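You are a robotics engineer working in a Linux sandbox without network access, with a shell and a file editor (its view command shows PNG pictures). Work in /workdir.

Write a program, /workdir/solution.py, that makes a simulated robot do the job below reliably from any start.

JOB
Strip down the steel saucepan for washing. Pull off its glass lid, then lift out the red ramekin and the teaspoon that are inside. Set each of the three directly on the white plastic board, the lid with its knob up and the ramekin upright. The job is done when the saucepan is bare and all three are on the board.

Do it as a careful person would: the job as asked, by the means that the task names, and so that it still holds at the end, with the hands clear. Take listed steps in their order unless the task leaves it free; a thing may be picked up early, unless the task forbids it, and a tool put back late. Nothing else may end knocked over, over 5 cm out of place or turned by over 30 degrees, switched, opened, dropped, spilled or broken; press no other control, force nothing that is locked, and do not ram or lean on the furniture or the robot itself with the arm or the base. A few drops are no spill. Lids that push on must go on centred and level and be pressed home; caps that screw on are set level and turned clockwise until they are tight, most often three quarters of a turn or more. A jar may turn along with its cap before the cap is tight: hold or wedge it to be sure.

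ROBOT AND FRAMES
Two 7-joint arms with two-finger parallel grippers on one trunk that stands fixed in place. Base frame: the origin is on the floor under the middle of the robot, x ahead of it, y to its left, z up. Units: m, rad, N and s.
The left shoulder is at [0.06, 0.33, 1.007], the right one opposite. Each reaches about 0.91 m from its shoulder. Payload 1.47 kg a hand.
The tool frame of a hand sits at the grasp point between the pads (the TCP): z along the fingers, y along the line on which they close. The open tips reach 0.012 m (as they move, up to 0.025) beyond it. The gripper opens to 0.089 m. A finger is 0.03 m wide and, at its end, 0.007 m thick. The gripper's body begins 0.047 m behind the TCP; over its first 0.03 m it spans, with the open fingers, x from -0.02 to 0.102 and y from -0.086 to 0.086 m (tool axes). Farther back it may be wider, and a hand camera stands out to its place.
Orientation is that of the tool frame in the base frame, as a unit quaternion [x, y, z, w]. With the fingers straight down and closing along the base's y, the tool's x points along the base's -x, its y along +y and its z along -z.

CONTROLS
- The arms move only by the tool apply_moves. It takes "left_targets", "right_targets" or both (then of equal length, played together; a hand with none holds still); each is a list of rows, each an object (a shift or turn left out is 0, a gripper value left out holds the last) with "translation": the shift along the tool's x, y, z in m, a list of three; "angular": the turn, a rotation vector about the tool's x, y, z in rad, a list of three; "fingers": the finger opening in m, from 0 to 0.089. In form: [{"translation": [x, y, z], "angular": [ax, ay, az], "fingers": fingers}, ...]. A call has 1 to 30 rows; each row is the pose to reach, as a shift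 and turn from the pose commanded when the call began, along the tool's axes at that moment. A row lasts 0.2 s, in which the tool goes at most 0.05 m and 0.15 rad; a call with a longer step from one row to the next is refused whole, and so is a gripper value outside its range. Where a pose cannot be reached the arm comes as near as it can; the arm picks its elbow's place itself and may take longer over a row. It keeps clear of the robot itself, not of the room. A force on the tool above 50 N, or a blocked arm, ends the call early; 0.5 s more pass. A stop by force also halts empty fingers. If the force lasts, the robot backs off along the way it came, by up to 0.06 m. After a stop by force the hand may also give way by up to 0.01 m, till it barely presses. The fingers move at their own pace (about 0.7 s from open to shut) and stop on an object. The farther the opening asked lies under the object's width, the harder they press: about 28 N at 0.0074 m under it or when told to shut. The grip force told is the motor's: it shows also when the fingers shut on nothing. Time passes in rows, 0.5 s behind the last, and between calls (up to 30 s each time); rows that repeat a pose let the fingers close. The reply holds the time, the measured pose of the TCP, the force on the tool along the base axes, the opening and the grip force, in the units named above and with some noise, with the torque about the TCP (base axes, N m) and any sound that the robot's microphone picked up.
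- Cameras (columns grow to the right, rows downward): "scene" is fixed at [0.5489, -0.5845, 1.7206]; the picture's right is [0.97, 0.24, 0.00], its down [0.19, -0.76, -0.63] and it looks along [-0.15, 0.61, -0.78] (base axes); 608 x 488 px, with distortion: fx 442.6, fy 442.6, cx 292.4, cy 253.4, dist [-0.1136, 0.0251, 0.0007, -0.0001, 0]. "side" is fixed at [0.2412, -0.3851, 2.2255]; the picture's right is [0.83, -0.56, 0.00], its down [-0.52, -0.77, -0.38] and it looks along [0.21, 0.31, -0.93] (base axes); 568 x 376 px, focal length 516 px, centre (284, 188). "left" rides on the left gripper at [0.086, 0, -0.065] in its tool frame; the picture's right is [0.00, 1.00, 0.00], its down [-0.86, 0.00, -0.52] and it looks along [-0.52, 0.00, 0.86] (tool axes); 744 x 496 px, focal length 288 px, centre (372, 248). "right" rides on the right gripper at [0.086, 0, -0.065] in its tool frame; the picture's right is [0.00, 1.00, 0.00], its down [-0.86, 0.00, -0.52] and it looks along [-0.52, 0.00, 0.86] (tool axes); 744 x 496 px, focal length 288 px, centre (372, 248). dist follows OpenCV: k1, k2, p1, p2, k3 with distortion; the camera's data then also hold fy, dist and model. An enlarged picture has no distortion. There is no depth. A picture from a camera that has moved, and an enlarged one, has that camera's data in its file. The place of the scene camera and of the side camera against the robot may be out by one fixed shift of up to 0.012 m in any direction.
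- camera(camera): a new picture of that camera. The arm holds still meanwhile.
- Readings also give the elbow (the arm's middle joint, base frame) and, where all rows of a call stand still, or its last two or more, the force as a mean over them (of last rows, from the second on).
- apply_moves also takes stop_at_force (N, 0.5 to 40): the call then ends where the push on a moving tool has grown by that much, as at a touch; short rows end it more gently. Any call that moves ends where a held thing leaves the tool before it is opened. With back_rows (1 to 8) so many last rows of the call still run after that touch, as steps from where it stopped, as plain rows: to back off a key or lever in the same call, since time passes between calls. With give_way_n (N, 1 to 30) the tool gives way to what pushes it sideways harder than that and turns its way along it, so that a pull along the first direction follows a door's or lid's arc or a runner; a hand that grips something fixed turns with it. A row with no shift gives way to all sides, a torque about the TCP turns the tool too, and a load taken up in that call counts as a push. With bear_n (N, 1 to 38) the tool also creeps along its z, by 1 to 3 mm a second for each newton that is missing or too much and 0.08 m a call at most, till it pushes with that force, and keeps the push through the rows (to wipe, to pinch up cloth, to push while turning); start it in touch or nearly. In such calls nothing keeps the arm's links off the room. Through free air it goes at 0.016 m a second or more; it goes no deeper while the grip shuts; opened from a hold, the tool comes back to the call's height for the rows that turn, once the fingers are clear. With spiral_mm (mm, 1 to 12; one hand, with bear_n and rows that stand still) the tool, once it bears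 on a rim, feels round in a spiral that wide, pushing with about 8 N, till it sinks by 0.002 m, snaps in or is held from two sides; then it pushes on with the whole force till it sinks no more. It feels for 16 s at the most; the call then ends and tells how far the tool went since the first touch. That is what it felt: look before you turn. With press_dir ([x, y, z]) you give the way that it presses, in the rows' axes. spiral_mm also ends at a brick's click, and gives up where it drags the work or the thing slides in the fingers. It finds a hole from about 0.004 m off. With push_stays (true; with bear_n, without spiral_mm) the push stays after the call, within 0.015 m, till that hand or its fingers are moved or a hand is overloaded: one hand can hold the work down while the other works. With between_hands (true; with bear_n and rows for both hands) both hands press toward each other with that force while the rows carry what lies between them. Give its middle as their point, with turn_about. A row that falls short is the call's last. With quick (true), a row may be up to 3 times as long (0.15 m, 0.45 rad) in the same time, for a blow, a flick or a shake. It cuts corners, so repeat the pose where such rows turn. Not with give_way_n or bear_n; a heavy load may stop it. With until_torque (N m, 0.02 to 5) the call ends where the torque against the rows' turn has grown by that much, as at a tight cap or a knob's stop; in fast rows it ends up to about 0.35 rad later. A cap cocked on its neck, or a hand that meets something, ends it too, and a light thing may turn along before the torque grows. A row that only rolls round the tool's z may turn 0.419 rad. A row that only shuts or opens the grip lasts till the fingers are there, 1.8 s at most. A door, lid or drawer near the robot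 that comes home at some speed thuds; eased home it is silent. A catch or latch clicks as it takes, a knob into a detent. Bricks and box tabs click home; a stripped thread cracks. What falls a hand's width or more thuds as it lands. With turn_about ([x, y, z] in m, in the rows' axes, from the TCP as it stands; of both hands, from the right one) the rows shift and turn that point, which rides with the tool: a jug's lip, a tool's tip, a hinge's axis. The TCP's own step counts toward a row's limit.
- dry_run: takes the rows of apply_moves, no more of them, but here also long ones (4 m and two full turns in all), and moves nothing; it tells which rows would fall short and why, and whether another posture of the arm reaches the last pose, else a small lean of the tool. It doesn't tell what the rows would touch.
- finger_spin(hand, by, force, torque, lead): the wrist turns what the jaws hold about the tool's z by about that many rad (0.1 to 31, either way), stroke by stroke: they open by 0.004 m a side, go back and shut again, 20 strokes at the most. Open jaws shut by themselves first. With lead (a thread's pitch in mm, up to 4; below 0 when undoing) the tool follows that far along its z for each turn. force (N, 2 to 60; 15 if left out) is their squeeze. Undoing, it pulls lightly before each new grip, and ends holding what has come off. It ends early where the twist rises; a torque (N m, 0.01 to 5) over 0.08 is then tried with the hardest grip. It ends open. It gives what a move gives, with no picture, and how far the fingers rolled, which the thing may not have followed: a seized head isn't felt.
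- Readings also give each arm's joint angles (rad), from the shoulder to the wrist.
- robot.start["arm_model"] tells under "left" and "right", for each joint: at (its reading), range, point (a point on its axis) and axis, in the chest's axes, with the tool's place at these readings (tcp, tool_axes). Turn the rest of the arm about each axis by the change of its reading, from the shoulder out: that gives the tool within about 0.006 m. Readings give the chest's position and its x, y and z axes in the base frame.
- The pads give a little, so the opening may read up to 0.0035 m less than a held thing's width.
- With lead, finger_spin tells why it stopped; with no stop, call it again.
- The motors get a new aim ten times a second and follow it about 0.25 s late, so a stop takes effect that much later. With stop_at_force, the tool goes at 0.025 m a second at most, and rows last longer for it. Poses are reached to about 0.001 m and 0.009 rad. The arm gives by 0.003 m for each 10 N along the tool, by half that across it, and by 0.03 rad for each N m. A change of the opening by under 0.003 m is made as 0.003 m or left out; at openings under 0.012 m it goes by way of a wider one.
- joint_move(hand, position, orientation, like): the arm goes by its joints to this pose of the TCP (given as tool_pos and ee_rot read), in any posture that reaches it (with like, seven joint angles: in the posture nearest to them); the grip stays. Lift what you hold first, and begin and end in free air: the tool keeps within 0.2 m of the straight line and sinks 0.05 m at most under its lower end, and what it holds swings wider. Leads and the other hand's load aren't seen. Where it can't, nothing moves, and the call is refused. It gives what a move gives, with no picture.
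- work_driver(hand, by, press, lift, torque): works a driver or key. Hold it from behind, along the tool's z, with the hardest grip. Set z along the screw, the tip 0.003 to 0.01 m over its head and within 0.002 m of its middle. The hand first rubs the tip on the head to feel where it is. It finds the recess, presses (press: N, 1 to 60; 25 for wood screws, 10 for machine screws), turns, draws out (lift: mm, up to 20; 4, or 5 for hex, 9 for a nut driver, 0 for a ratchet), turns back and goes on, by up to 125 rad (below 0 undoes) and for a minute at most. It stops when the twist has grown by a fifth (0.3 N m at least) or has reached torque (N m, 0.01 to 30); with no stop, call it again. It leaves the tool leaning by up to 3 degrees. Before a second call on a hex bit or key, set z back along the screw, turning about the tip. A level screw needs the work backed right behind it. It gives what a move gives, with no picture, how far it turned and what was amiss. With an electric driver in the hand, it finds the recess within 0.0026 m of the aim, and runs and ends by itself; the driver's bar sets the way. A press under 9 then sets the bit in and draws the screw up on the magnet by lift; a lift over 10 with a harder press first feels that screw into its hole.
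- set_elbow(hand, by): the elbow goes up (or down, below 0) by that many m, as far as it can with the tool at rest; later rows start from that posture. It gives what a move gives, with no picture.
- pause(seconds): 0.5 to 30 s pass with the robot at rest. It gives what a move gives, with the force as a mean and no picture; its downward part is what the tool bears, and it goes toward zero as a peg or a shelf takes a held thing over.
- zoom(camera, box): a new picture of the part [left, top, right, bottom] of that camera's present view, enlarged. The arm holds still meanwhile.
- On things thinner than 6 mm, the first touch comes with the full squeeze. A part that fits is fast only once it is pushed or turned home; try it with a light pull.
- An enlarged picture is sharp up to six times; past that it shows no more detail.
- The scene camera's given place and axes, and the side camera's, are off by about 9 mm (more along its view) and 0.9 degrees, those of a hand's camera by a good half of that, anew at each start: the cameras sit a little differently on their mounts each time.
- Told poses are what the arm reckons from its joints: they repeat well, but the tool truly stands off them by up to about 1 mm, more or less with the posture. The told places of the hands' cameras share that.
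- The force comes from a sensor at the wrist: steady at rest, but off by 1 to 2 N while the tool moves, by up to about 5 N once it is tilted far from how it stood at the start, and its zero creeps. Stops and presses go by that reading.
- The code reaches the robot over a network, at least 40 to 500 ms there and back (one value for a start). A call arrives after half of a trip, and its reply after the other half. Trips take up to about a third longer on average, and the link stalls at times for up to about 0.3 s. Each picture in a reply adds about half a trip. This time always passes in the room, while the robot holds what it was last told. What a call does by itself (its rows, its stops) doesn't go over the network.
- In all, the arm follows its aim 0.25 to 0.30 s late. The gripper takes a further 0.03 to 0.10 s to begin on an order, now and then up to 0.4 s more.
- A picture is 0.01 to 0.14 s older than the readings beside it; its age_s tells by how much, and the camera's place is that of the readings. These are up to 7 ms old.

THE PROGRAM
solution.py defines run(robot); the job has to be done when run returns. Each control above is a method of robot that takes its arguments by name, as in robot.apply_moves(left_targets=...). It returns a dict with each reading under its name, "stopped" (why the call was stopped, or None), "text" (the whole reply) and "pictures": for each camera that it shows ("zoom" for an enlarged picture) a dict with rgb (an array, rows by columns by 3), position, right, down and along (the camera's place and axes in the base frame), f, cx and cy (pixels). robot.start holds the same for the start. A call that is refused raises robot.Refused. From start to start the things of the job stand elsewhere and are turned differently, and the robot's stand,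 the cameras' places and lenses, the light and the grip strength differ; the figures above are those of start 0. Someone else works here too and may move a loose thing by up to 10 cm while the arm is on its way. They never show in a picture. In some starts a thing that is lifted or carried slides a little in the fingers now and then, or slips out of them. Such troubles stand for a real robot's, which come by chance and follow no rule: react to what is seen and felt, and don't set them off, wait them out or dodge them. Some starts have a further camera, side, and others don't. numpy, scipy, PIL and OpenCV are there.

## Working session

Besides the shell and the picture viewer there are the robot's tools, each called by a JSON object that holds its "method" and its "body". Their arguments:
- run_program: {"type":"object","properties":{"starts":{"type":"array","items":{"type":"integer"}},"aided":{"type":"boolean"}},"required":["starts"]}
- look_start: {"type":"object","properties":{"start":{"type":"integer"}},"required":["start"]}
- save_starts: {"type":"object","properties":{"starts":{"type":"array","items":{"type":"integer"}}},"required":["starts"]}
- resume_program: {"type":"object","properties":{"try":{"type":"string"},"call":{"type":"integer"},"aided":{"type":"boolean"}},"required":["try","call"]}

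Start 0 reads:
time: 0.0
left_tool_pos: [0.3434, 0.188, 1.2336]
left_ee_rot: [0.0, 1.0, 0.0, 0.0]
left_force: [0.0, 0.0, 0.0]
left_torque: [0.0, 0.0, 0.0]
left_grip_width: 0.0888
left_grip_force: 0.1
left_joint angles: [1.161, -0.442, -0.438, 1.621, -0.194, 1.918, -2.449]
left_elbow: [0.048, 0.414, 1.2922]
right_tool_pos: [0.3155, -0.0498, 1.2319]
right_ee_rot: [-0.001, 1.0, 0.0, 0.0]
right_force: [0.0, 0.0, 0.0]
right_torque: [0.0, 0.0, 0.0]
right_grip_width: 0.0888
right_grip_force: 0.1
right_joint angles: [0.723, -0.185, 0.087, 1.459, 0.017, 1.866, -2.33]
right_elbow: [0.0551, -0.3279, 1.3049]
chest position: [0.0, 0.0001, 1.0071]
chest axes: [[1.0, -0.0002, 0.0], [0.0002, 1.0, 0.0], [0.0, 0.0, 1.0]]
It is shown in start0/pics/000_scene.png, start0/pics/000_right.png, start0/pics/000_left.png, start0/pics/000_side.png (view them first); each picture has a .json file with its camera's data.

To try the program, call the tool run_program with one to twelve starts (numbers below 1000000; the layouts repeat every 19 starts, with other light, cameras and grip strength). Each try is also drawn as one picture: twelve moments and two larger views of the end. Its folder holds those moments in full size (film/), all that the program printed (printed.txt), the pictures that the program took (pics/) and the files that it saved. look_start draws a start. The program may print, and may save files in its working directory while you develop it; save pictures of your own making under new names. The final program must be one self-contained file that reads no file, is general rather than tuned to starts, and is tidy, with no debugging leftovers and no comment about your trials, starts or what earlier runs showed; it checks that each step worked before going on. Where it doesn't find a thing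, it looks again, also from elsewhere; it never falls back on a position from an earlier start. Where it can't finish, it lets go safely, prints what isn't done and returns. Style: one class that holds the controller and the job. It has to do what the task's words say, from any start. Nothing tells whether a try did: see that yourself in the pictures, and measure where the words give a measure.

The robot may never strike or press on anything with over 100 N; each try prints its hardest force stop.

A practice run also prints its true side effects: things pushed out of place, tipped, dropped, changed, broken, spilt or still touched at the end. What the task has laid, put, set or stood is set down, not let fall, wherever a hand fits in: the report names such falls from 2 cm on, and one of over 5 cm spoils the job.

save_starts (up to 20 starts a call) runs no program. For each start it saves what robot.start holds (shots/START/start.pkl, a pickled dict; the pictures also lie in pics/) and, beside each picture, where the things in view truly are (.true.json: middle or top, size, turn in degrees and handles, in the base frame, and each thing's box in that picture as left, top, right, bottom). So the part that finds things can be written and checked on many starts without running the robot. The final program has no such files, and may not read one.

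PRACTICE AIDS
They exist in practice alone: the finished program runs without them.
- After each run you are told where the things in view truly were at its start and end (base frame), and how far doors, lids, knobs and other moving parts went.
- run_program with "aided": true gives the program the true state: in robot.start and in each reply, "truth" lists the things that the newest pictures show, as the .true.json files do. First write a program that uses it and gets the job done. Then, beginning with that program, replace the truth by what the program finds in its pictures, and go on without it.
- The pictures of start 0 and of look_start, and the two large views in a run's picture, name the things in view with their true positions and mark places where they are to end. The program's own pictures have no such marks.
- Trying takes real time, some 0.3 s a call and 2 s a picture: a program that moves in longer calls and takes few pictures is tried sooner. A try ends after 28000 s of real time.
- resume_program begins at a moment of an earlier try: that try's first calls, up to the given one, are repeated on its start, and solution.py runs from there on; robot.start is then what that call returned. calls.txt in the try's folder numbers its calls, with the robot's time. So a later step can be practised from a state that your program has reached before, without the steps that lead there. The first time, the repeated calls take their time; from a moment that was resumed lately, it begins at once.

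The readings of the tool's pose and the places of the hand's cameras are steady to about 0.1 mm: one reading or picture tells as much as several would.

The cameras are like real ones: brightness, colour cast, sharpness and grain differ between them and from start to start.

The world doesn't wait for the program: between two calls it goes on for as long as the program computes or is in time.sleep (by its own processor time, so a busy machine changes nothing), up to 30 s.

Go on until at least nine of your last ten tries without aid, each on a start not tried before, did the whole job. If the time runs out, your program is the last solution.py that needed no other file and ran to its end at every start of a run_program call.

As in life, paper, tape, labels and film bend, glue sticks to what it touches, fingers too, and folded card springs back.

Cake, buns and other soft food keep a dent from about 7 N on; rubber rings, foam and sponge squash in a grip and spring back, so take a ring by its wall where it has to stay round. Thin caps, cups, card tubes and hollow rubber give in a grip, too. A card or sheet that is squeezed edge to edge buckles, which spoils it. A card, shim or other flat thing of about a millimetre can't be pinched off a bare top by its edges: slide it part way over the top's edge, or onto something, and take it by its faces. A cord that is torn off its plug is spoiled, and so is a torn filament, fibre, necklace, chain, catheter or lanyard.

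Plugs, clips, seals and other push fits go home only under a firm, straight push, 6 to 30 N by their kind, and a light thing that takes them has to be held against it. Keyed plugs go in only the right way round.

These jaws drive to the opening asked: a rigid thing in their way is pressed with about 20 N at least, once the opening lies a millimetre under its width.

```bash
cd /workdir; ls -laR . | head -50; cat start0/pics/*.json; nproc; free -g; python3 -c "import cv2, scipy, numpy; print(cv2.__version__, scipy.__version__, numpy.__version__)"; pip list 2>/dev/null
```

```text
.:
total 16
drwxr-xr-x  4 agent agent 4096 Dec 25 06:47 .
drwxr-xr-x 22 root  root  4096 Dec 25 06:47 ..
drwxr-xr-x  2 agent agent 4096 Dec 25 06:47 pics
drwxr-xr-x  3 agent agent 4096 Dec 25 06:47 start0

./pics:
total 8
drwxr-xr-x 2 agent agent 4096 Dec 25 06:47 .
drwxr-xr-x 4 agent agent 4096 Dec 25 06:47 ..

./start0:
total 12
drwxr-xr-x 3 agent agent 4096 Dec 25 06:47 .
drwxr-xr-x 4 agent agent 4096 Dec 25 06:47 ..
drwxr-xr-x 2 agent agent 4096 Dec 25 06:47 pics

./start0/pics:
total 1704
drwxr-xr-x 2 agent agent   4096 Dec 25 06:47 .
drwxr-xr-x 3 agent agent   4096 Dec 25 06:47 ..
-rw-r--r-- 1 agent agent    195 Jan  1  1970 000_left.json
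-rw-r--r-- 1 agent agent 496518 Jan  1  1970 000_left.png
-rw-r--r-- 1 agent agent    195 Jan  1  1970 000_right.json
-rw-r--r-- 1 agent agent 456220 Jan  1  1970 000_right.png
-rw-r--r-- 1 agent agent    277 Jan  1  1970 000_scene.json
-rw-r--r-- 1 agent agent 407467 Jan  1  1970 000_scene.png
-rw-r--r-- 1 agent agent    199 Jan  1  1970 000_side.json
-rw-r--r-- 1 agent agent 348995 Jan  1  1970 000_side.png
{"position": [0.2579, 0.1874, 1.299], "right": [0.0011, 1.0, 0.0005], "down": [0.8547, -0.0013, 0.5192], "along": [0.5192, -0.0001, -0.8547], "f": 288.4, "cx": 372.0, "cy": 248.0, "age_s": 0.052}{"position": [0.2295, -0.0506, 1.2968], "right": [-0.0017, 1.0, 0.0014], "down": [0.8547, 0.0008, 0.5192], "along": [0.5192, 0.0021, -0.8547], "f": 288.4, "cx": 372.0, "cy": 248.0, "age_s": 0.05}{"position": [0.5489, -0.5845, 1.7206], "right": [0.9703, 0.2421, 0.0], "down": [0.1887, -0.7563, -0.6264], "along": [-0.1516, 0.6077, -0.7795], "f": 442.6, "cx": 292.4, "cy": 253.4, "fy": 442.6, "dist": [-0.1136, 0.0251, 0.0007, -0.0001, 0], "model": "radial", "age_s": 0.116}{"position": [0.2412, -0.3851, 2.2255], "right": [0.8294, -0.5587, 0.0], "down": [-0.5176, -0.7683, -0.3765], "along": [0.2104, 0.3123, -0.9264], "f": 516.5, "cx": 284.0, "cy": 188.0, "age_s": 0.069}2
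               total        used        free      shared  buff/cache   available
Mem:               3           0           3           0           0           3
Swap:              0           0           0
4.12.0 1.16.1 2.3.5
```

View /workdir/start0/pics/000_scene.png

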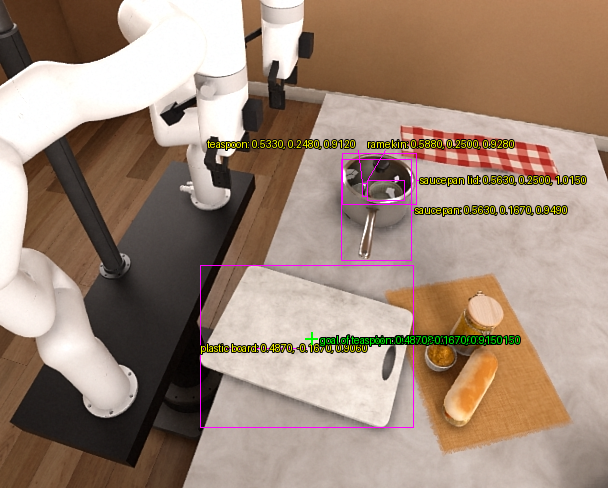

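View /workdir/start0/pics/000_right.png

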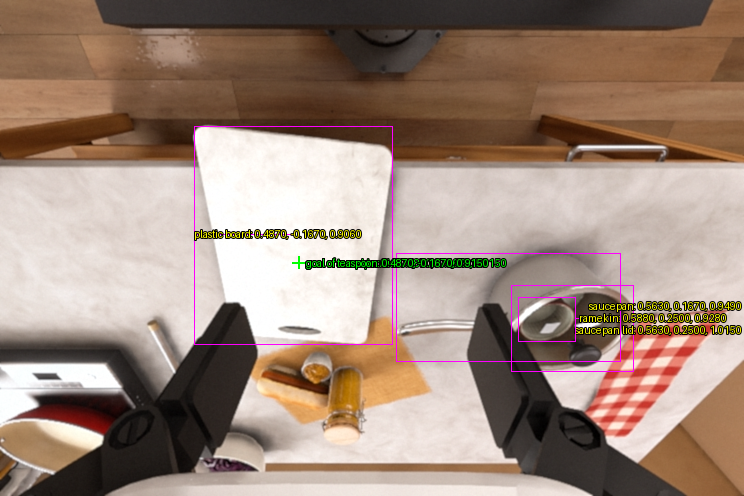

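View /workdir/start0/pics/000_left.png

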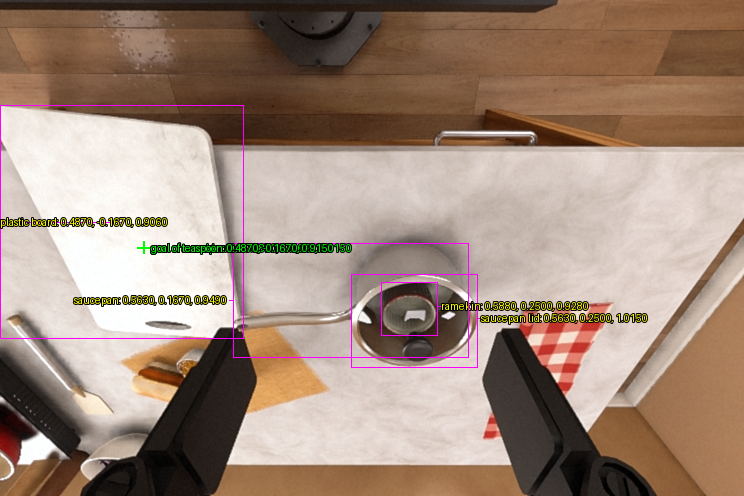

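View /workdir/start0/pics/000_side.png

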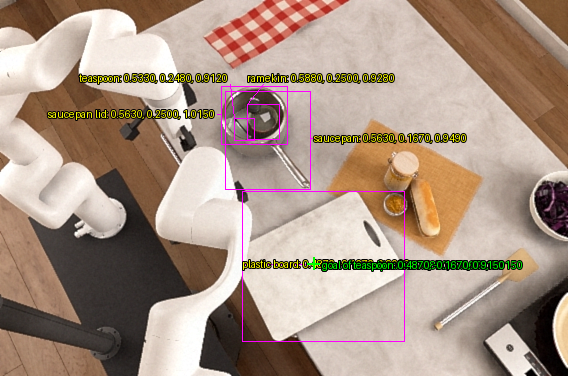

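{"method": "save_starts", "body": {"starts": [0,1,2,3,4,5,6,7,8,9,10,11,12,13,14,15,16,17,18]}}

```text
shots/0: start.pkl, pics/000_scene.true.json, pics/000_right.true.json, pics/000_left.true.json, pics/000_side.true.json
shots/1: start.pkl, pics/000_scene.true.json, pics/000_right.true.json, pics/000_left.true.json, pics/000_side.true.json
shots/2: start.pkl, pics/000_scene.true.json, pics/000_right.true.json, pics/000_left.true.json, pics/000_side.true.json
shots/3: start.pkl, pics/000_scene.true.json, pics/000_right.true.json, pics/000_left.true.json, pics/000_side.true.json
shots/4: start.pkl, pics/000_scene.true.json, pics/000_right.true.json, pics/000_left.true.json, pics/000_side.true.json
shots/5: start.pkl, pics/000_scene.true.json, pics/000_right.true.json, pics/000_left.true.json, pics/000_side.true.json
shots/6: start.pkl, pics/000_scene.true.json, pics/000_right.true.json, pics/000_left.true.json, pics/000_side.true.json
shots/7: start.pkl, pics/000_scene.true.json, pics/000_right.true.json, pics/000_left.true.json, pics/000_side.true.json
shots/8: start.pkl, pics/000_scene.true.json, pics/000_right.true.json, pics/000_left.true.json, pics/000_side.true.json
shots/9: start.pkl, pics/000_scene.true.json, pics/000_right.true.json, pics/000_left.true.json, pics/000_side.true.json
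shots/10: start.pkl, pics/000_scene.true.json, pics/000_right.true.json, pics/000_left.true.json, pics/000_side.true.json
shots/11: start.pkl, pics/000_scene.true.json, pics/000_right.true.json, pics/000_left.true.json, pics/000_side.true.json
shots/12: start.pkl, pics/000_scene.true.json, pics/000_right.true.json, pics/000_left.true.json, pics/000_side.true.json
shots/13: start.pkl, pics/000_scene.true.json, pics/000_right.true.json, pics/000_left.true.json, pics/000_side.true.json
shots/14: start.pkl, pics/000_scene.true.json, pics/000_right.true.json, pics/000_left.true.json, pics/000_side.true.json
shots/15: start.pkl, pics/000_scene.true.json, pics/000_right.true.json, pics/000_left.true.json, pics/000_side.true.json
shots/16: start.pkl, pics/000_scene.true.json, pics/000_right.true.json, pics/000_left.true.json, pics/000_side.true.json
shots/17: start.pkl, pics/000_scene.true.json, pics/000_right.true.json, pics/000_left.true.json, pics/000_side.true.json
shots/18: start.pkl, pics/000_scene.true.json, pics/000_right.true.json, pics/000_left.true.json, pics/000_side.true.json
```

```bash
cd /workdir; ls shots/0 shots/0/pics; cat shots/0/pics/000_scene.true.json; echo; python3 -c "
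import pickle
s=pickle.load(open('shots/0/start.pkl','rb'))
for k,v in s.items():
    if k=='pictures':
        for c,p in v.items(): print(c,{a:(b.shape if a=='rgb' else b) for a,b in p.items()})
    else: print(k,repr(v))
"
```

```text
shots/0:
pics
start.pkl

shots/0/pics:
000_left.json
000_left.png
000_left.true.json
000_right.json
000_right.png
000_right.true.json
000_scene.json
000_scene.png
000_scene.true.json
000_side.json
000_side.png
000_side.true.json
{"time_s": 0.0, "things": [{"name": "saucepan lid", "centre": [0.563, 0.25, 1.015], "size": [0.18, 0.18, 0.058], "yaw": -90.0, "tilt": 0, "foot_top_z": [0.986, 1.045], "handles": [[0.563, 0.25, 1.038]], "box": [342, 153, 416, 204]}, {"name": "plastic board", "centre": [0.487, -0.167, 0.906], "size": [0.38, 0.26, 0.011], "yaw": -6.0, "tilt": 0, "foot_top_z": [0.9, 0.912], "box": [200, 265, 413, 427]}, {"name": "ramekin", "centre": [0.588, 0.25, 0.928], "size": [0.09, 0.088, 0.046], "yaw": -90.0, "tilt": 0, "foot_top_z": [0.905, 0.951], "box": [367, 180, 404, 200]}, {"name": "teaspoon", "centre": [0.533, 0.248, 0.912], "size": [0.14, 0.029, 0.014], "yaw": -89.0, "tilt": 13, "foot_top_z": [0.902, 0.923], "handles": [[0.533, 0.267, 0.912]], "box": [362, 183, 367, 196]}, {"name": "saucepan", "centre": [0.563, 0.167, 0.949], "size": [0.344, 0.178, 0.097], "yaw": -90.0, "tilt": 0, "foot_top_z": [0.9, 0.997], "handles": [[0.563, 0.057, 0.985]], "box": [341, 159, 411, 260]}]}
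stopped None
text 'time: 0.0\nleft_tool_pos: [0.3434, 0.188, 1.2336]\nleft_ee_rot: [0.0, 1.0, 0.0, 0.0]\nleft_force: [0.0, 0.0, 0.0]\nleft_torque: [0.0, 0.0, 0.0]\nleft_grip_width: 0.0888\nleft_grip_force: 0.1\nleft_joint angles: [1.161, -0.442, -0.438, 1.621, -0.194, 1.918, -2.449]\nleft_elbow: [0.048, 0.414, 1.2922]\nright_tool_pos: [0.3155, -0.0498, 1.2319]\nright_ee_rot: [-0.001, 1.0, 0.0, 0.0]\nright_force: [0.0, 0.0, 0.0]\nright_torque: [0.0, 0.0, 0.0]\nright_grip_width: 0.0888\nright_grip_force: 0.1\nright_joint angles: [0.723, -0.185, 0.087, 1.459, 0.017, 1.866, -2.33]\nright_elbow: [0.0551, -0.3279, 1.3049]\nchest position: [0.0, 0.0001, 1.0071]\nchest axes: [[1.0, -0.0002, 0.0], [0.0002, 1.0, 0.0], [0.0, 0.0, 1.0]]'
time 0.0
left_tool_pos [0.3434, 0.188, 1.2336]
left_ee_rot [0.0, 1.0, 0.0, 0.0]
left_force [0.0, 0.0, 0.0]
left_torque [0.0, 0.0, 0.0]
left_grip_width 0.0888
left_grip_force 0.1
left_joint angles [1.161, -0.442, -0.438, 1.621, -0.194, 1.918, -2.449]
left_elbow [0.048, 0.414, 1.2922]
right_tool_pos [0.3155, -0.0498, 1.2319]
right_ee_rot [-0.001, 1.0, 0.0, 0.0]
right_force [0.0, 0.0, 0.0]
right_torque [0.0, 0.0, 0.0]
right_grip_width 0.0888
right_grip_force 0.1
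right_joint angles [0.723, -0.185, 0.087, 1.459, 0.017, 1.866, -2.33]
right_elbow [0.0551, -0.3279, 1.3049]
chest position [0.0, 0.0001, 1.0071]
chest axes [[1.0, -0.0002, 0.0], [0.0002, 1.0, 0.0], [0.0, 0.0, 1.0]]
scene {'position': array([ 0.5489, -0.5845,  1.7206]), 'right': array([0.9703, 0.2421, 0.    ]), 'down': array([ 0.1887, -0.7563, -0.6264]), 'along': array([-0.1516,  0.6077, -0.7795]), 'f': 442.6, 'cx': 292.4, 'cy': 253.4, 'fy': 442.6, 'dist': array([-1.136e-01,  2.510e-02,  7.000e-04, -1.000e-04,  0.000e+00]), 'model': 'radial', 'age_s': 0.116, 'rgb': (488, 608, 3)}
right {'position': array([ 0.2295, -0.0506,  1.2968]), 'right': array([-0.0017,  1.    ,  0.0014]), 'down': array([8.547e-01, 8.000e-04, 5.192e-01]), 'along': array([ 0.5192,  0.0021, -0.8547]), 'f': 288.4, 'cx': 372.0, 'cy': 248.0, 'age_s': 0.05, 'rgb': (496, 744, 3)}
left {'position': array([0.2579, 0.1874, 1.299 ]), 'right': array([1.1e-03, 1.0e+00, 5.0e-04]), 'down': array([ 0.8547, -0.0013,  0.5192]), 'along': array([ 5.192e-01, -1.000e-04, -8.547e-01]), 'f': 288.4, 'cx': 372.0, 'cy': 248.0, 'age_s': 0.052, 'rgb': (496, 744, 3)}
side {'position': array([ 0.2412, -0.3851,  2.2255]), 'right': array([ 0.8294, -0.5587,  0.    ]), 'down': array([-0.5176, -0.7683, -0.3765]), 'along': array([ 0.2104,  0.3123, -0.9264]), 'f': 516.5, 'cx': 284.0, 'cy': 188.0, 'age_s': 0.069, 'rgb': (376, 568, 3)}
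arm_model {'left': {'at': [1.16064, -0.44157, -0.43808, 1.62141, -0.19443, 1.91829, -2.44905], 'range': [[-3.05433, 3.05433], [-2.02458, 2.05949], [-3.05433, 3.05433], [-0.05236, 3.15905], [-3.05433, 3.05433], [-1.65806, 3.10669], [-3.05433, 3.05433]], 'point': [[0.06, 0.33, 0.0], [0.06, 0.33, 0.0], [0.0101, 0.4448, 0.2649], [0.0476, 0.4143, 0.2852], [0.2849, 0.2366, 0.4734], [0.2849, 0.2366, 0.4734], [0.3434, 0.1881, 0.3765]], 'axis': [[0.0, 0.0, -1.0], [0.917, 0.3988, 0.0], [0.1704, -0.3919, -0.9041], [0.6775, 0.7128, -0.1813], [-0.7232, 0.6007, -0.3408], [0.6389, 0.7693, 0.0003], [-0.0004, 0.0, 1.0]], 'slides': [False, False, False, False, False, False, False], 'tcp': [0.3435, 0.1881, 0.2267], 'tool_axes': [[-1.0, 0.0005, -0.0004], [0.0005, 1.0, 0.0], [0.0004, 0.0, -1.0]]}, 'right': {'at': [0.72344, -0.18518, 0.08762, 1.45892, 0.01693, 1.86646, -2.32932], 'range': [[-3.05433, 3.05433], [-2.02458, 2.05949], [-3.05433, 3.05433], [-0.05236, 3.15905], [-3.05433, 3.05433], [-1.65806, 3.10669], [-3.05433, 3.05433]], 'point': [[0.06, -0.33, 0.0], [0.06, -0.33, 0.0], [0.0196, -0.3657, 0.288], [0.0551, -0.3282, 0.2976], [0.2634, -0.1055, 0.4717], [0.2634, -0.1055, 0.4717], [0.3155, -0.0502, 0.3748]], 'axis': [[0.0, 0.0, 1.0], [-0.662, 0.7495, 0.0], [-0.138, -0.1219, 0.9829], [-0.7239, 0.6897, -0.0161], [0.6563, 0.6957, 0.292], [-0.7274, 0.6862, 0.0001], [0.0004, 0.0006, -1.0]], 'slides': [False, False, False, False, False, False, False], 'tcp': [0.3156, -0.0501, 0.225], 'tool_axes': [[-1.0, -0.0023, -0.0004], [-0.0023, 1.0, 0.0006], [0.0004, 0.0006, -1.0]]}}
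```

```bash
cd /workdir; cat > /tmp/tab.py <<'E'
import pickle, json, glob, sys
import numpy as np, cv2
for i in range(19):
    s=pickle.load(open(f'shots/{i}/start.pkl','rb'))
    T={}
    for f in glob.glob(f'shots/{i}/pics/*.true.json'):
        for t in json.load(open(f))['things']: T[t['name']]=t
    print('---',i,list(s['pictures']),s['left_tool_pos'],s['right_tool_pos'],s['chest position'], s['pictures']['scene']['position'], s['pictures']['scene']['rgb'].shape, s['pictures']['left']['f'], s['pictures']['left']['rgb'].shape)
    for n,t in sorted(T.items()): print('  ',n,t['centre'],t['size'],t['yaw'],t['tilt'],t['foot_top_z'],t.get('handles'))
E
python3 /tmp/tab.py
python3 - <<'E'
import pickle, numpy as np, cv2
for cam in ['scene','left','right']:
  for part,rng in enumerate([range(0,9),range(9,19)]):
    ims=[]
    for i in rng:
        s=pickle.load(open(f'/workdir/shots/{i}/start.pkl','rb'))
        im=cv2.resize(s['pictures'][cam]['rgb'][:,:,::-1],(600,450) if cam=='scene' else (600,400)).copy()
        cv2.putText(im,str(i),(10,30),0,1,(0,255,0),2)
        ims.append(im)
    while len(ims)%3: ims.append(ims[0]*0)
    cv2.imwrite(f'/tmp/{cam}{part}.png',np.vstack([np.hstack(ims[k:k+3]) for k in range(0,len(ims),3)]))
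E
```

```text
--- 0 ['scene', 'right', 'left', 'side'] [0.3434, 0.188, 1.2336] [0.3155, -0.0498, 1.2319] [0.0, 0.0001, 1.0071] [ 0.5489 -0.5845  1.7206] (488, 608, 3) 288.4 (496, 744, 3)
   plastic board [0.487, -0.167, 0.906] [0.38, 0.26, 0.011] -6.0 0 [0.9, 0.912] None
   ramekin [0.588, 0.25, 0.928] [0.09, 0.088, 0.046] -90.0 0 [0.905, 0.951] None
   saucepan [0.563, 0.167, 0.949] [0.344, 0.178, 0.097] -90.0 0 [0.9, 0.997] [[0.563, 0.057, 0.985]]
   saucepan lid [0.563, 0.25, 1.015] [0.18, 0.18, 0.058] -90.0 0 [0.986, 1.045] [[0.563, 0.25, 1.038]]
   teaspoon [0.533, 0.248, 0.912] [0.14, 0.029, 0.014] -89.0 13 [0.902, 0.923] [[0.533, 0.267, 0.912]]
--- 1 ['scene', 'right', 'left', 'side'] [0.3095, 0.6433, 1.1805] [0.3812, -0.0922, 1.2039] [-0.0001, -0.0003, 1.007] [ 0.948  -0.4451  1.6812] (488, 608, 3) 288.4 (496, 744, 3)
   clip-top mustard jar [0.75, -0.099, 0.957] [0.084, 0.065, 0.112] -76.0 0 [0.901, 1.013] NoneTraceback (most recent call last):
  File "/tmp/tab.py", line 9, in <module>
    for n,t in sorted(T.items()): print('  ',n,t['centre'],t['size'],t['yaw'],t['tilt'],t['foot_top_z'],t.get('handles'))
                                                           ~^^^^^^^^
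KeyError: 'size'
```

View /tmp/scene0.png

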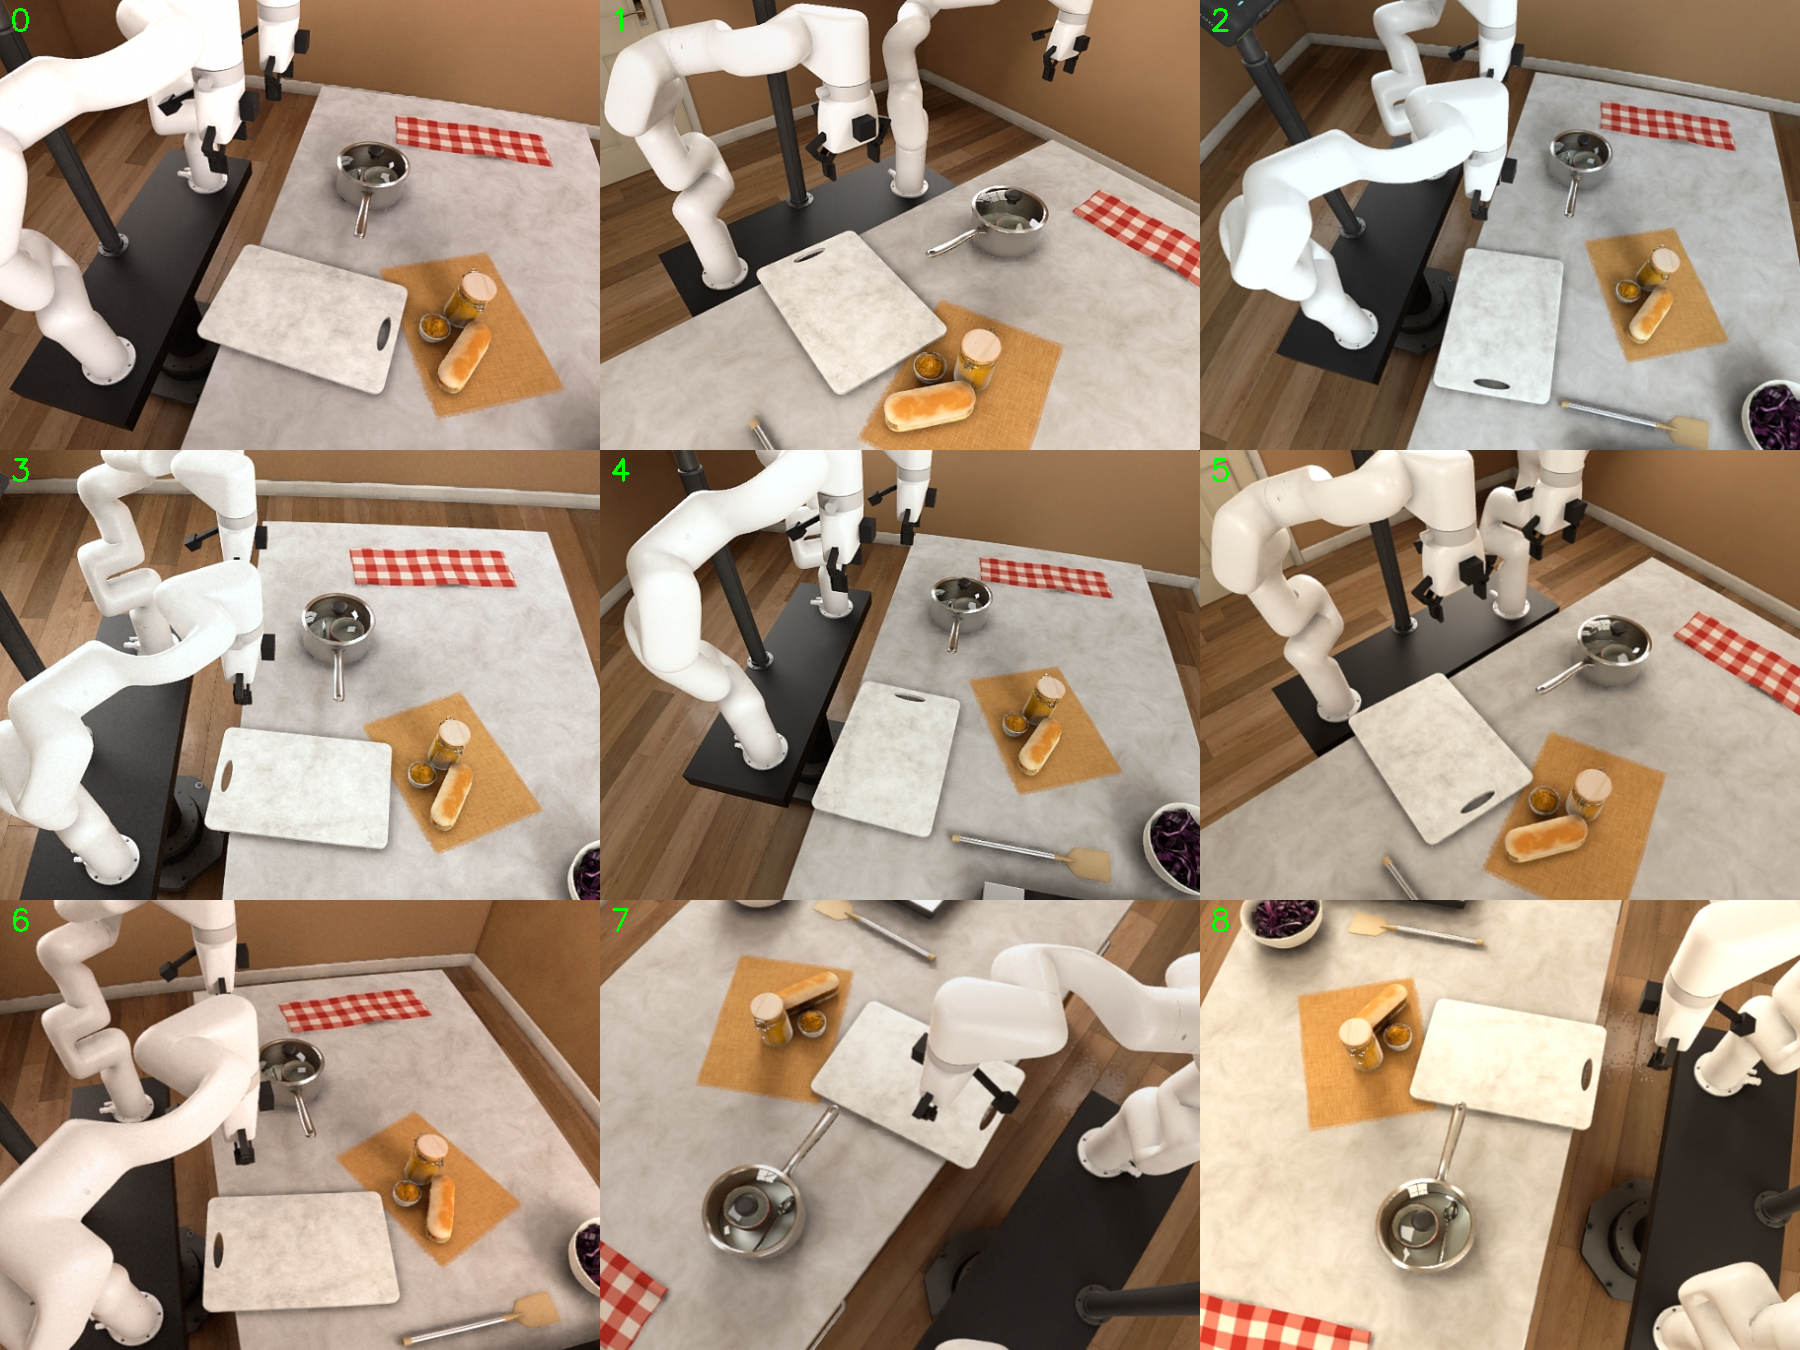

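View /tmp/scene1.png

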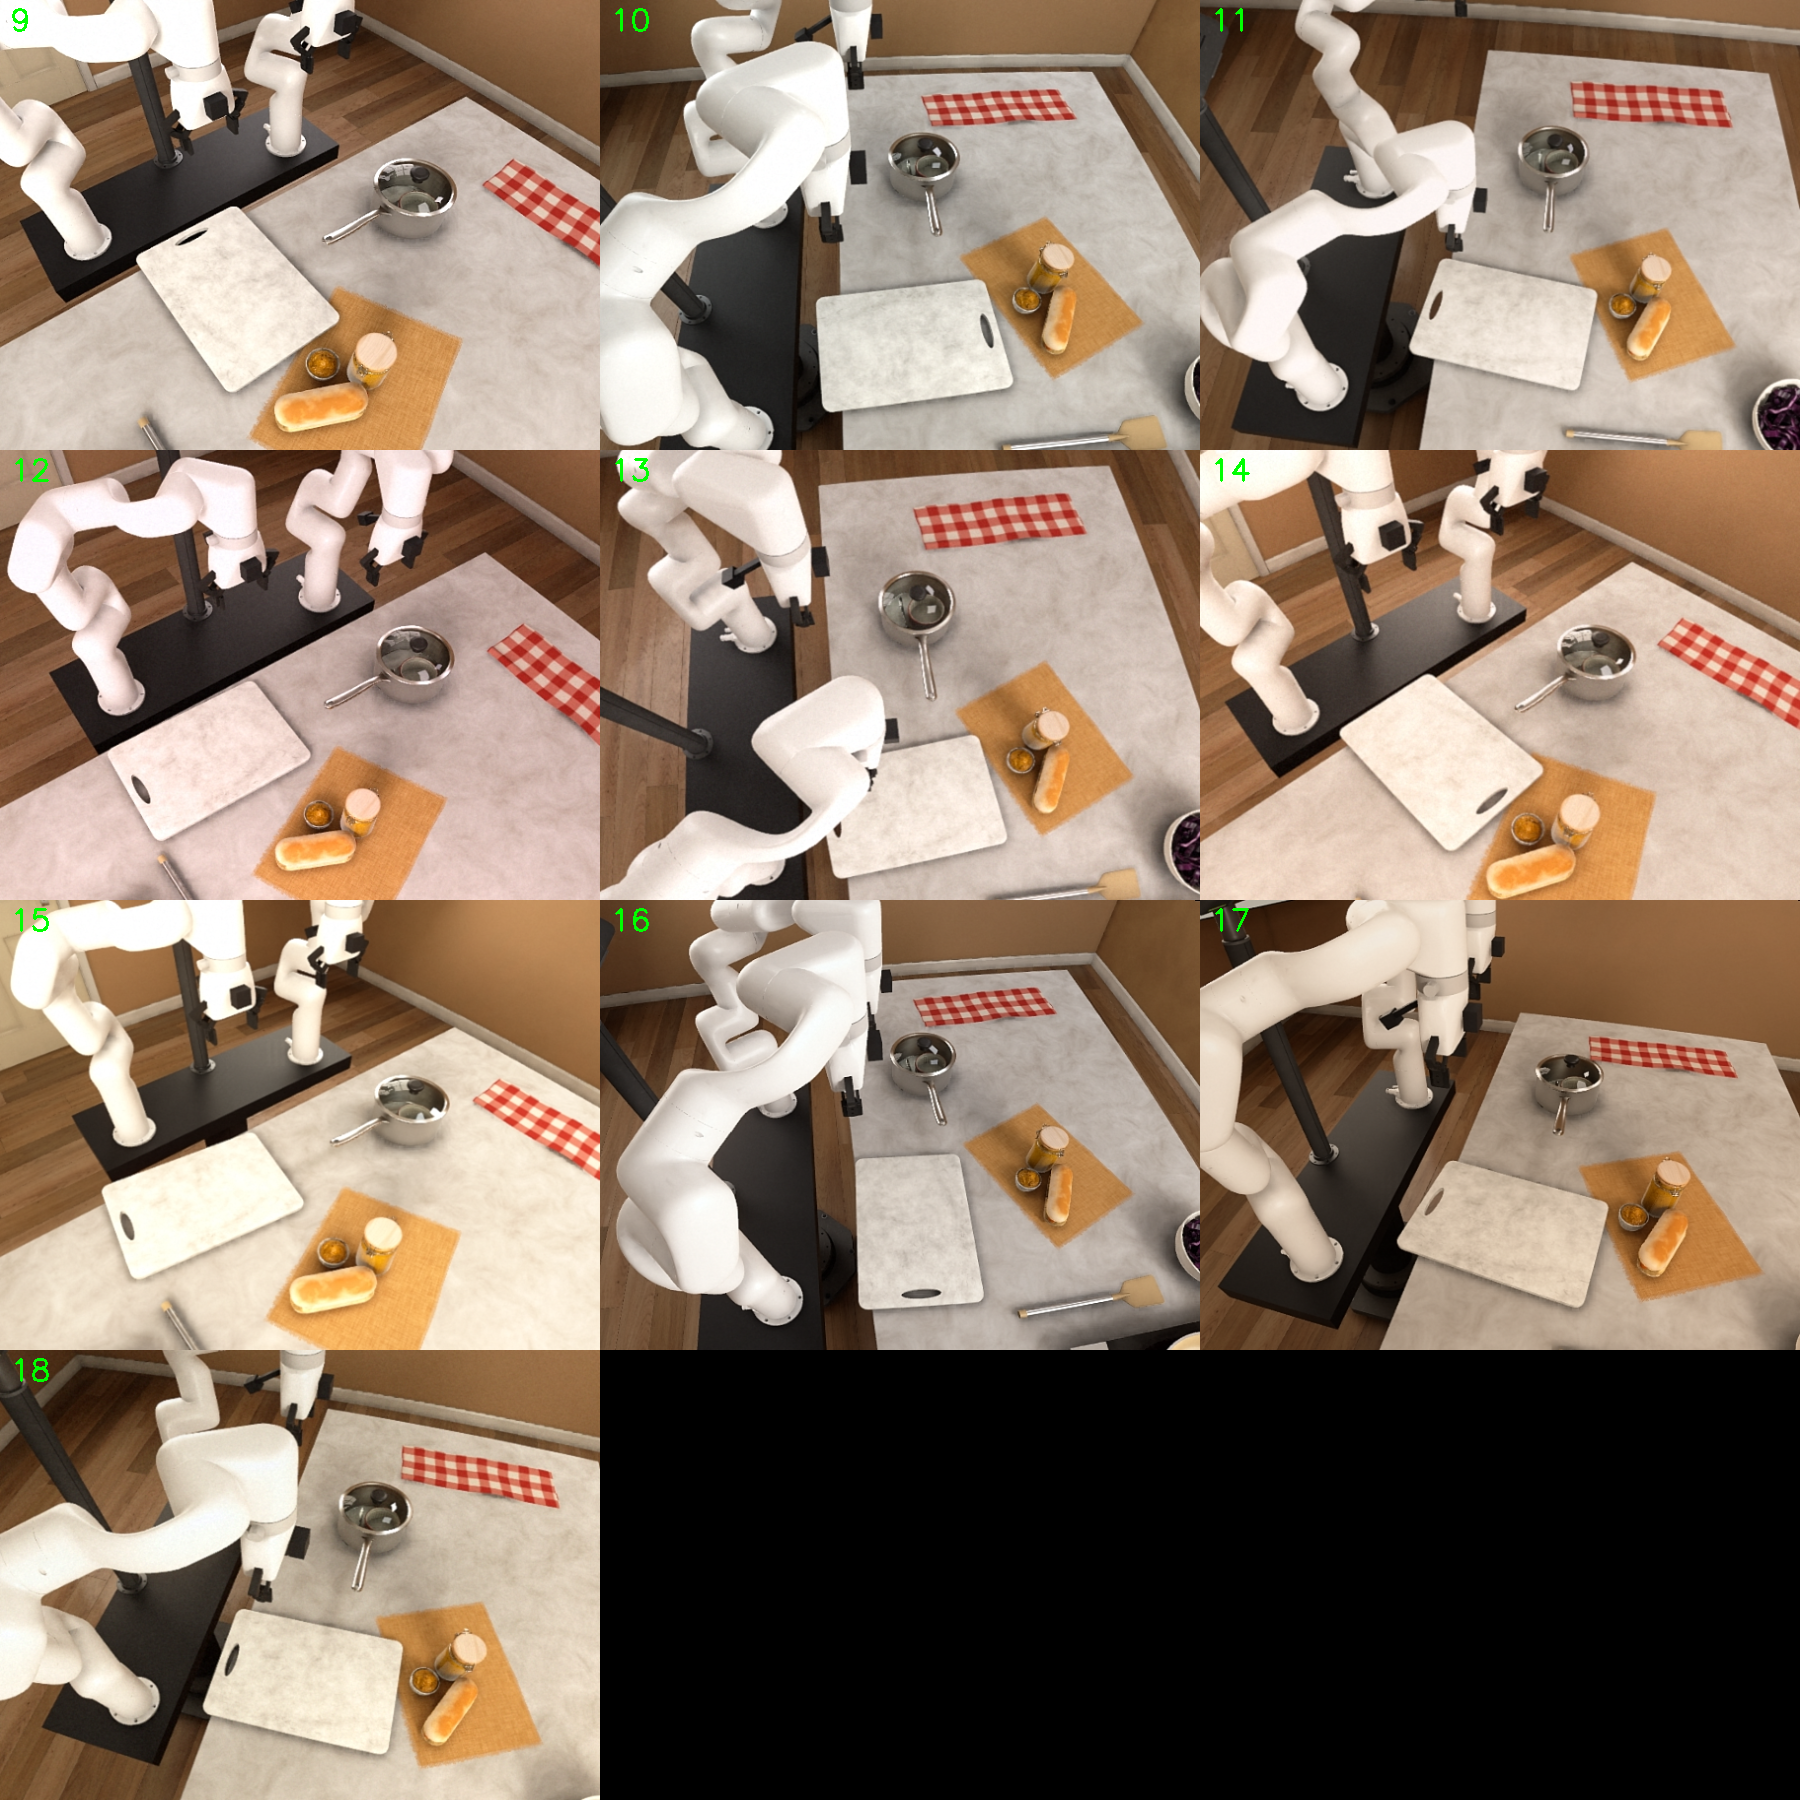

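```bash
cd /workdir; cat > /tmp/tab.py <<'E'
import pickle, json, glob, sys
import numpy as np, cv2
for i in range(19):
    s=pickle.load(open(f'shots/{i}/start.pkl','rb'))
    T={}
    for f in glob.glob(f'shots/{i}/pics/*.true.json'):
        for t in json.load(open(f))['things']: T[t['name']]=t
    print('---',i,'side' in s['pictures'],s['left_tool_pos'],s['right_tool_pos'],s['left_ee_rot'], s['pictures']['left']['f'])
    for n,t in sorted(T.items()):
        if n in('plastic board','ramekin','saucepan lid','teaspoon'): print('  ',n[:8],t['centre'],t['yaw'],t['tilt'] or '', t.get('handles') if n=='teaspoon' else '', t['size'] if i<3 else '')
        elif n=='saucepan': print('   pan',t['yaw'])
        elif i<2: print('      ',t)
E
python3 /tmp/tab.py
```

```text
--- 0 True [0.3434, 0.188, 1.2336] [0.3155, -0.0498, 1.2319] [0.0, 1.0, 0.0, 0.0] 288.4
   plastic  [0.487, -0.167, 0.906] -6.0   [0.38, 0.26, 0.011]
   ramekin [0.588, 0.25, 0.928] -90.0   [0.09, 0.088, 0.046]
   pan -90.0
   saucepan [0.563, 0.25, 1.015] -90.0   [0.18, 0.18, 0.058]
   teaspoon [0.533, 0.248, 0.912] -89.0 13 [[0.533, 0.267, 0.912]] [0.14, 0.029, 0.014]
--- 1 True [0.3095, 0.6433, 1.1805] [0.3812, -0.0922, 1.2039] [0.0, 1.0, 0.0, 0.0] 288.4
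       {'name': 'clip-top mustard jar', 'centre': [0.75, -0.099, 0.957], 'size': [0.084, 0.065, 0.112], 'yaw': -76.0, 'tilt': 0, 'foot_top_z': [0.901, 1.013], 'box': [0, 381, 12, 405]}
       {'name': 'heap of mustard', 'centre': [0.695, -0.156, 0.927], 'corners': [[0.719, -0.158, 0.937], [0.701, -0.133, 0.931], [0.67, -0.151, 0.931], [0.693, -0.181, 0.926]], 'top_z': 0.957}
       {'name': 'little mustard dish', 'centre': [0.695, -0.157, 0.918], 'size': [0.06, 0.06, 0.035], 'yaw': -92.0, 'tilt': 0, 'foot_top_z': [0.901, 0.936]}
   plastic  [0.452, -0.179, 0.906] 177.0   [0.38, 0.26, 0.011]
   ramekin [0.538, 0.25, 0.928] -90.0   [0.09, 0.088, 0.046]
   pan -90.0
   saucepan [0.513, 0.25, 1.015] -90.0   [0.18, 0.18, 0.058]
   teaspoon [0.483, 0.248, 0.912] -89.0 13 [[0.483, 0.267, 0.912]] [0.14, 0.029, 0.014]
       {'name': 'wire clamp bow', 'centre': [0.742, -0.067, 1.021], 'moves': 'slides', 'axis': [-0.02, 0.07, 1.0], 'now': 0.0015, 'shut_open': [0.0, 0.009]}
       {'name': 'wire clamp lever', 'centre': [0.741, -0.063, 0.982], 'handles': [[0.74, -0.061, 0.967]], 'moves': 'turns', 'axis': [0.97, 0.25, 0.0], 'pivot': [0.74, -0.06, 1.001], 'now': -0.0, 'shut_open': [0.0, 155.0]}
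       {'name': 'wooden jar lid', 'centre': [0.75, -0.1, 1.021], 'handles': [[0.747, -0.088, 1.022]], 'moves': 'turns', 'axis': [0.97, 0.25, 0.0], 'pivot': [0.76, -0.139, 1.001], 'now': -0.0, 'shut_open': [0.0, 125.0]}
--- 2 True [0.3309, 0.2084, 1.2447] [0.3826, -0.0841, 1.1859] [0.001, 1.0, 0.0, -0.001] 288.4
   plastic  [0.464, -0.247, 0.905] -85.0   [0.38, 0.26, 0.011]
   ramekin [0.588, 0.3, 0.928] -90.0   [0.09, 0.088, 0.046]
   pan -90.0
   saucepan [0.563, 0.3, 1.015] -90.0   [0.18, 0.18, 0.058]
   teaspoon [0.533, 0.298, 0.912] -89.0 13 [[0.533, 0.317, 0.912]] [0.14, 0.029, 0.014]
--- 3 True [0.3454, 0.1846, 1.218] [0.3772, -0.1056, 1.2175] [0.0, 1.0, 0.0, 0.0] 288.4
   plastic  [0.487, -0.183, 0.906] 175.0   
   ramekin [0.588, 0.25, 0.928] -90.0   
   pan -90.0
   saucepan [0.563, 0.25, 1.015] -90.0   
   teaspoon [0.533, 0.248, 0.912] -89.0 13 [[0.533, 0.267, 0.912]] 
--- 4 True [0.354, 0.1673, 1.2074] [0.2855, -0.1462, 1.2776] [0.001, 1.0, 0.0, 0.0] 288.4
   plastic  [0.42, -0.331, 0.905] 87.0   
   ramekin [0.538, 0.2, 0.928] -90.0   
   pan -90.0
   saucepan [0.513, 0.2, 1.015] -90.0   
   teaspoon [0.483, 0.198, 0.912] -89.0 13 [[0.483, 0.217, 0.912]] 
--- 5 True [0.3568, 0.162, 1.2356] [0.3788, -0.0991, 1.2321] [0.0, 1.0, 0.0, 0.0] 288.4
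   plastic  [0.442, -0.241, 0.906] -5.0   
   ramekin [0.538, 0.25, 0.928] -90.0   
   pan -90.0
   saucepan [0.513, 0.25, 1.015] -90.0   
   teaspoon [0.483, 0.248, 0.912] -89.0 13 [[0.483, 0.267, 0.912]] 
--- 6 True [0.364, 0.1437, 1.2518] [0.354, -0.1672, 1.1872] [0.0, 1.0, 0.0, 0.001] 288.4
   plastic  [0.437, -0.283, 0.906] 172.0   
   ramekin [0.537, 0.2, 0.928] -90.0   
   pan -90.0
   saucepan [0.512, 0.2, 1.015] -90.0   
   teaspoon [0.483, 0.198, 0.912] -89.0 13 [[0.483, 0.217, 0.912]] 
--- 7 True [0.3126, 0.6408, 1.2176] [0.3854, -0.0697, 1.2005] [0.0, 1.0, 0.0, 0.0] 288.4
   plastic  [0.485, -0.177, 0.906] -175.0   
   ramekin [0.588, 0.25, 0.928] -90.0   
   pan -90.0
   saucepan [0.563, 0.25, 1.015] -90.0   
   teaspoon [0.533, 0.248, 0.912] -89.0 13 [[0.533, 0.267, 0.912]] 
--- 8 True [0.3139, 0.6397, 1.2196] [0.3077, -0.0888, 1.2551] [0.001, 1.0, 0.0, 0.0] 288.4
   plastic  [0.551, -0.162, 0.906] -178.0   
   ramekin [0.637, 0.25, 0.928] -90.0   
   saucepan [0.612, 0.25, 1.015] -90.0   
   teaspoon [0.583, 0.248, 0.912] -89.0 13 [[0.583, 0.267, 0.912]] 
--- 9 True [0.3035, 0.2458, 1.211] [0.3177, -0.0399, 1.1534] [0.003, 1.0, 0.002, -0.001] 288.4
   plastic  [0.499, -0.137, 0.906] 179.0   
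   ramekin [0.588, 0.3, 0.928] -90.0   
   pan -90.0
   saucepan [0.563, 0.3, 1.015] -90.0   
   teaspoon [0.533, 0.298, 0.912] -89.0 13 [[0.533, 0.317, 0.912]] 
--- 10 True [0.3545, 0.2979, 1.2698] [0.3107, -0.079, 1.2692] [-0.001, 1.0, 0.0, -0.001] 288.4
   plastic  [0.435, -0.177, 0.906] 4.0   
   ramekin [0.538, 0.3, 0.928] -90.0   
   pan -90.0
   saucepan [0.513, 0.3, 1.015] -90.0   
   teaspoon [0.483, 0.298, 0.912] -89.0 13 [[0.483, 0.317, 0.912]] 
--- 11 True [0.2923, 0.6565, 1.1889] [0.3816, -0.0884, 1.1992] [0.0, 1.0, 0.0, 0.0] 288.4
   plastic  [0.486, -0.164, 0.906] 172.0   
   ramekin [0.588, 0.3, 0.928] -90.0   
   saucepan [0.563, 0.3, 1.015] -90.0   
   teaspoon [0.533, 0.298, 0.912] -89.0 13 [[0.533, 0.317, 0.912]] 
--- 12 True [0.4002, 0.2309, 1.2017] [0.3114, -0.0751, 1.2381] [0.001, 1.0, 0.0, 0.0] 288.4
   plastic  [0.432, -0.261, 0.905] -92.0   
   ramekin [0.537, 0.25, 0.928] -90.0   
   pan -90.0
   saucepan [0.512, 0.25, 1.015] -90.0   
   teaspoon [0.483, 0.248, 0.912] -89.0 13 [[0.483, 0.267, 0.912]] 
--- 13 True [0.2936, 0.1274, 1.2736] [0.3689, -0.1319, 1.1851] [0.001, 1.0, 0.0, 0.0] 288.4
   plastic  [0.439, -0.229, 0.906] -174.0   
   ramekin [0.538, 0.25, 0.928] -90.0   
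   pan -90.0
   saucepan [0.513, 0.25, 1.015] -90.0   
   teaspoon [0.483, 0.248, 0.912] -89.0 13 [[0.483, 0.267, 0.912]] 
--- 14 True [0.344, 0.1876, 1.2748] [0.3069, -0.0903, 1.2579] [0.0, 1.0, 0.0, 0.0] 288.4
   plastic  [0.488, -0.161, 0.906] 1.0   
   ramekin [0.587, 0.25, 0.928] -90.0   
   pan -90.0
   saucepan [0.562, 0.25, 1.015] -90.0   
   teaspoon [0.533, 0.248, 0.912] -89.0 13 [[0.533, 0.267, 0.912]] 
--- 15 True [0.3562, 0.1627, 1.2346] [0.3692, -0.1323, 1.2041] [0.0, 1.0, 0.0, 0.0] 288.4
   plastic  [0.508, -0.334, 0.905] -99.0   
   ramekin [0.638, 0.2, 0.928] -90.0   
   pan -90.0
   saucepan [0.613, 0.2, 1.015] -90.0   
--- 16 True [0.357, 0.1613, 1.215] [0.3045, -0.0992, 1.2805] [0.0, 1.0, 0.0, 0.0] 288.4
   plastic  [0.408, -0.227, 0.905] -95.0   
   ramekin [0.538, 0.25, 0.928] -90.0   
   pan -90.0
   saucepan [0.513, 0.25, 1.015] -90.0   
   teaspoon [0.483, 0.248, 0.912] -89.0 13 [[0.483, 0.267, 0.912]] 
--- 17 True [0.3293, 0.212, 1.243] [0.3683, -0.1328, 1.2474] [0.0, 1.0, 0.0, 0.0] 288.4
   plastic  [0.493, -0.222, 0.906] 172.0   
   ramekin [0.587, 0.25, 0.928] -90.0   
   pan -90.0
   saucepan [0.562, 0.25, 1.015] -90.0   
   teaspoon [0.533, 0.248, 0.912] -89.0 13 [[0.533, 0.267, 0.912]] 
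--- 18 True [0.3251, 0.2185, 1.2352] [0.3683, -0.132, 1.2096] [0.0, 1.0, 0.0, 0.0] 288.4
   plastic  [0.456, -0.202, 0.906] -179.0   
   ramekin [0.538, 0.25, 0.928] -90.0   
   pan -90.0
   saucepan [0.513, 0.25, 1.015] -90.0   
   teaspoon [0.483, 0.248, 0.912] -89.0 13 [[0.483, 0.267, 0.912]] 
```

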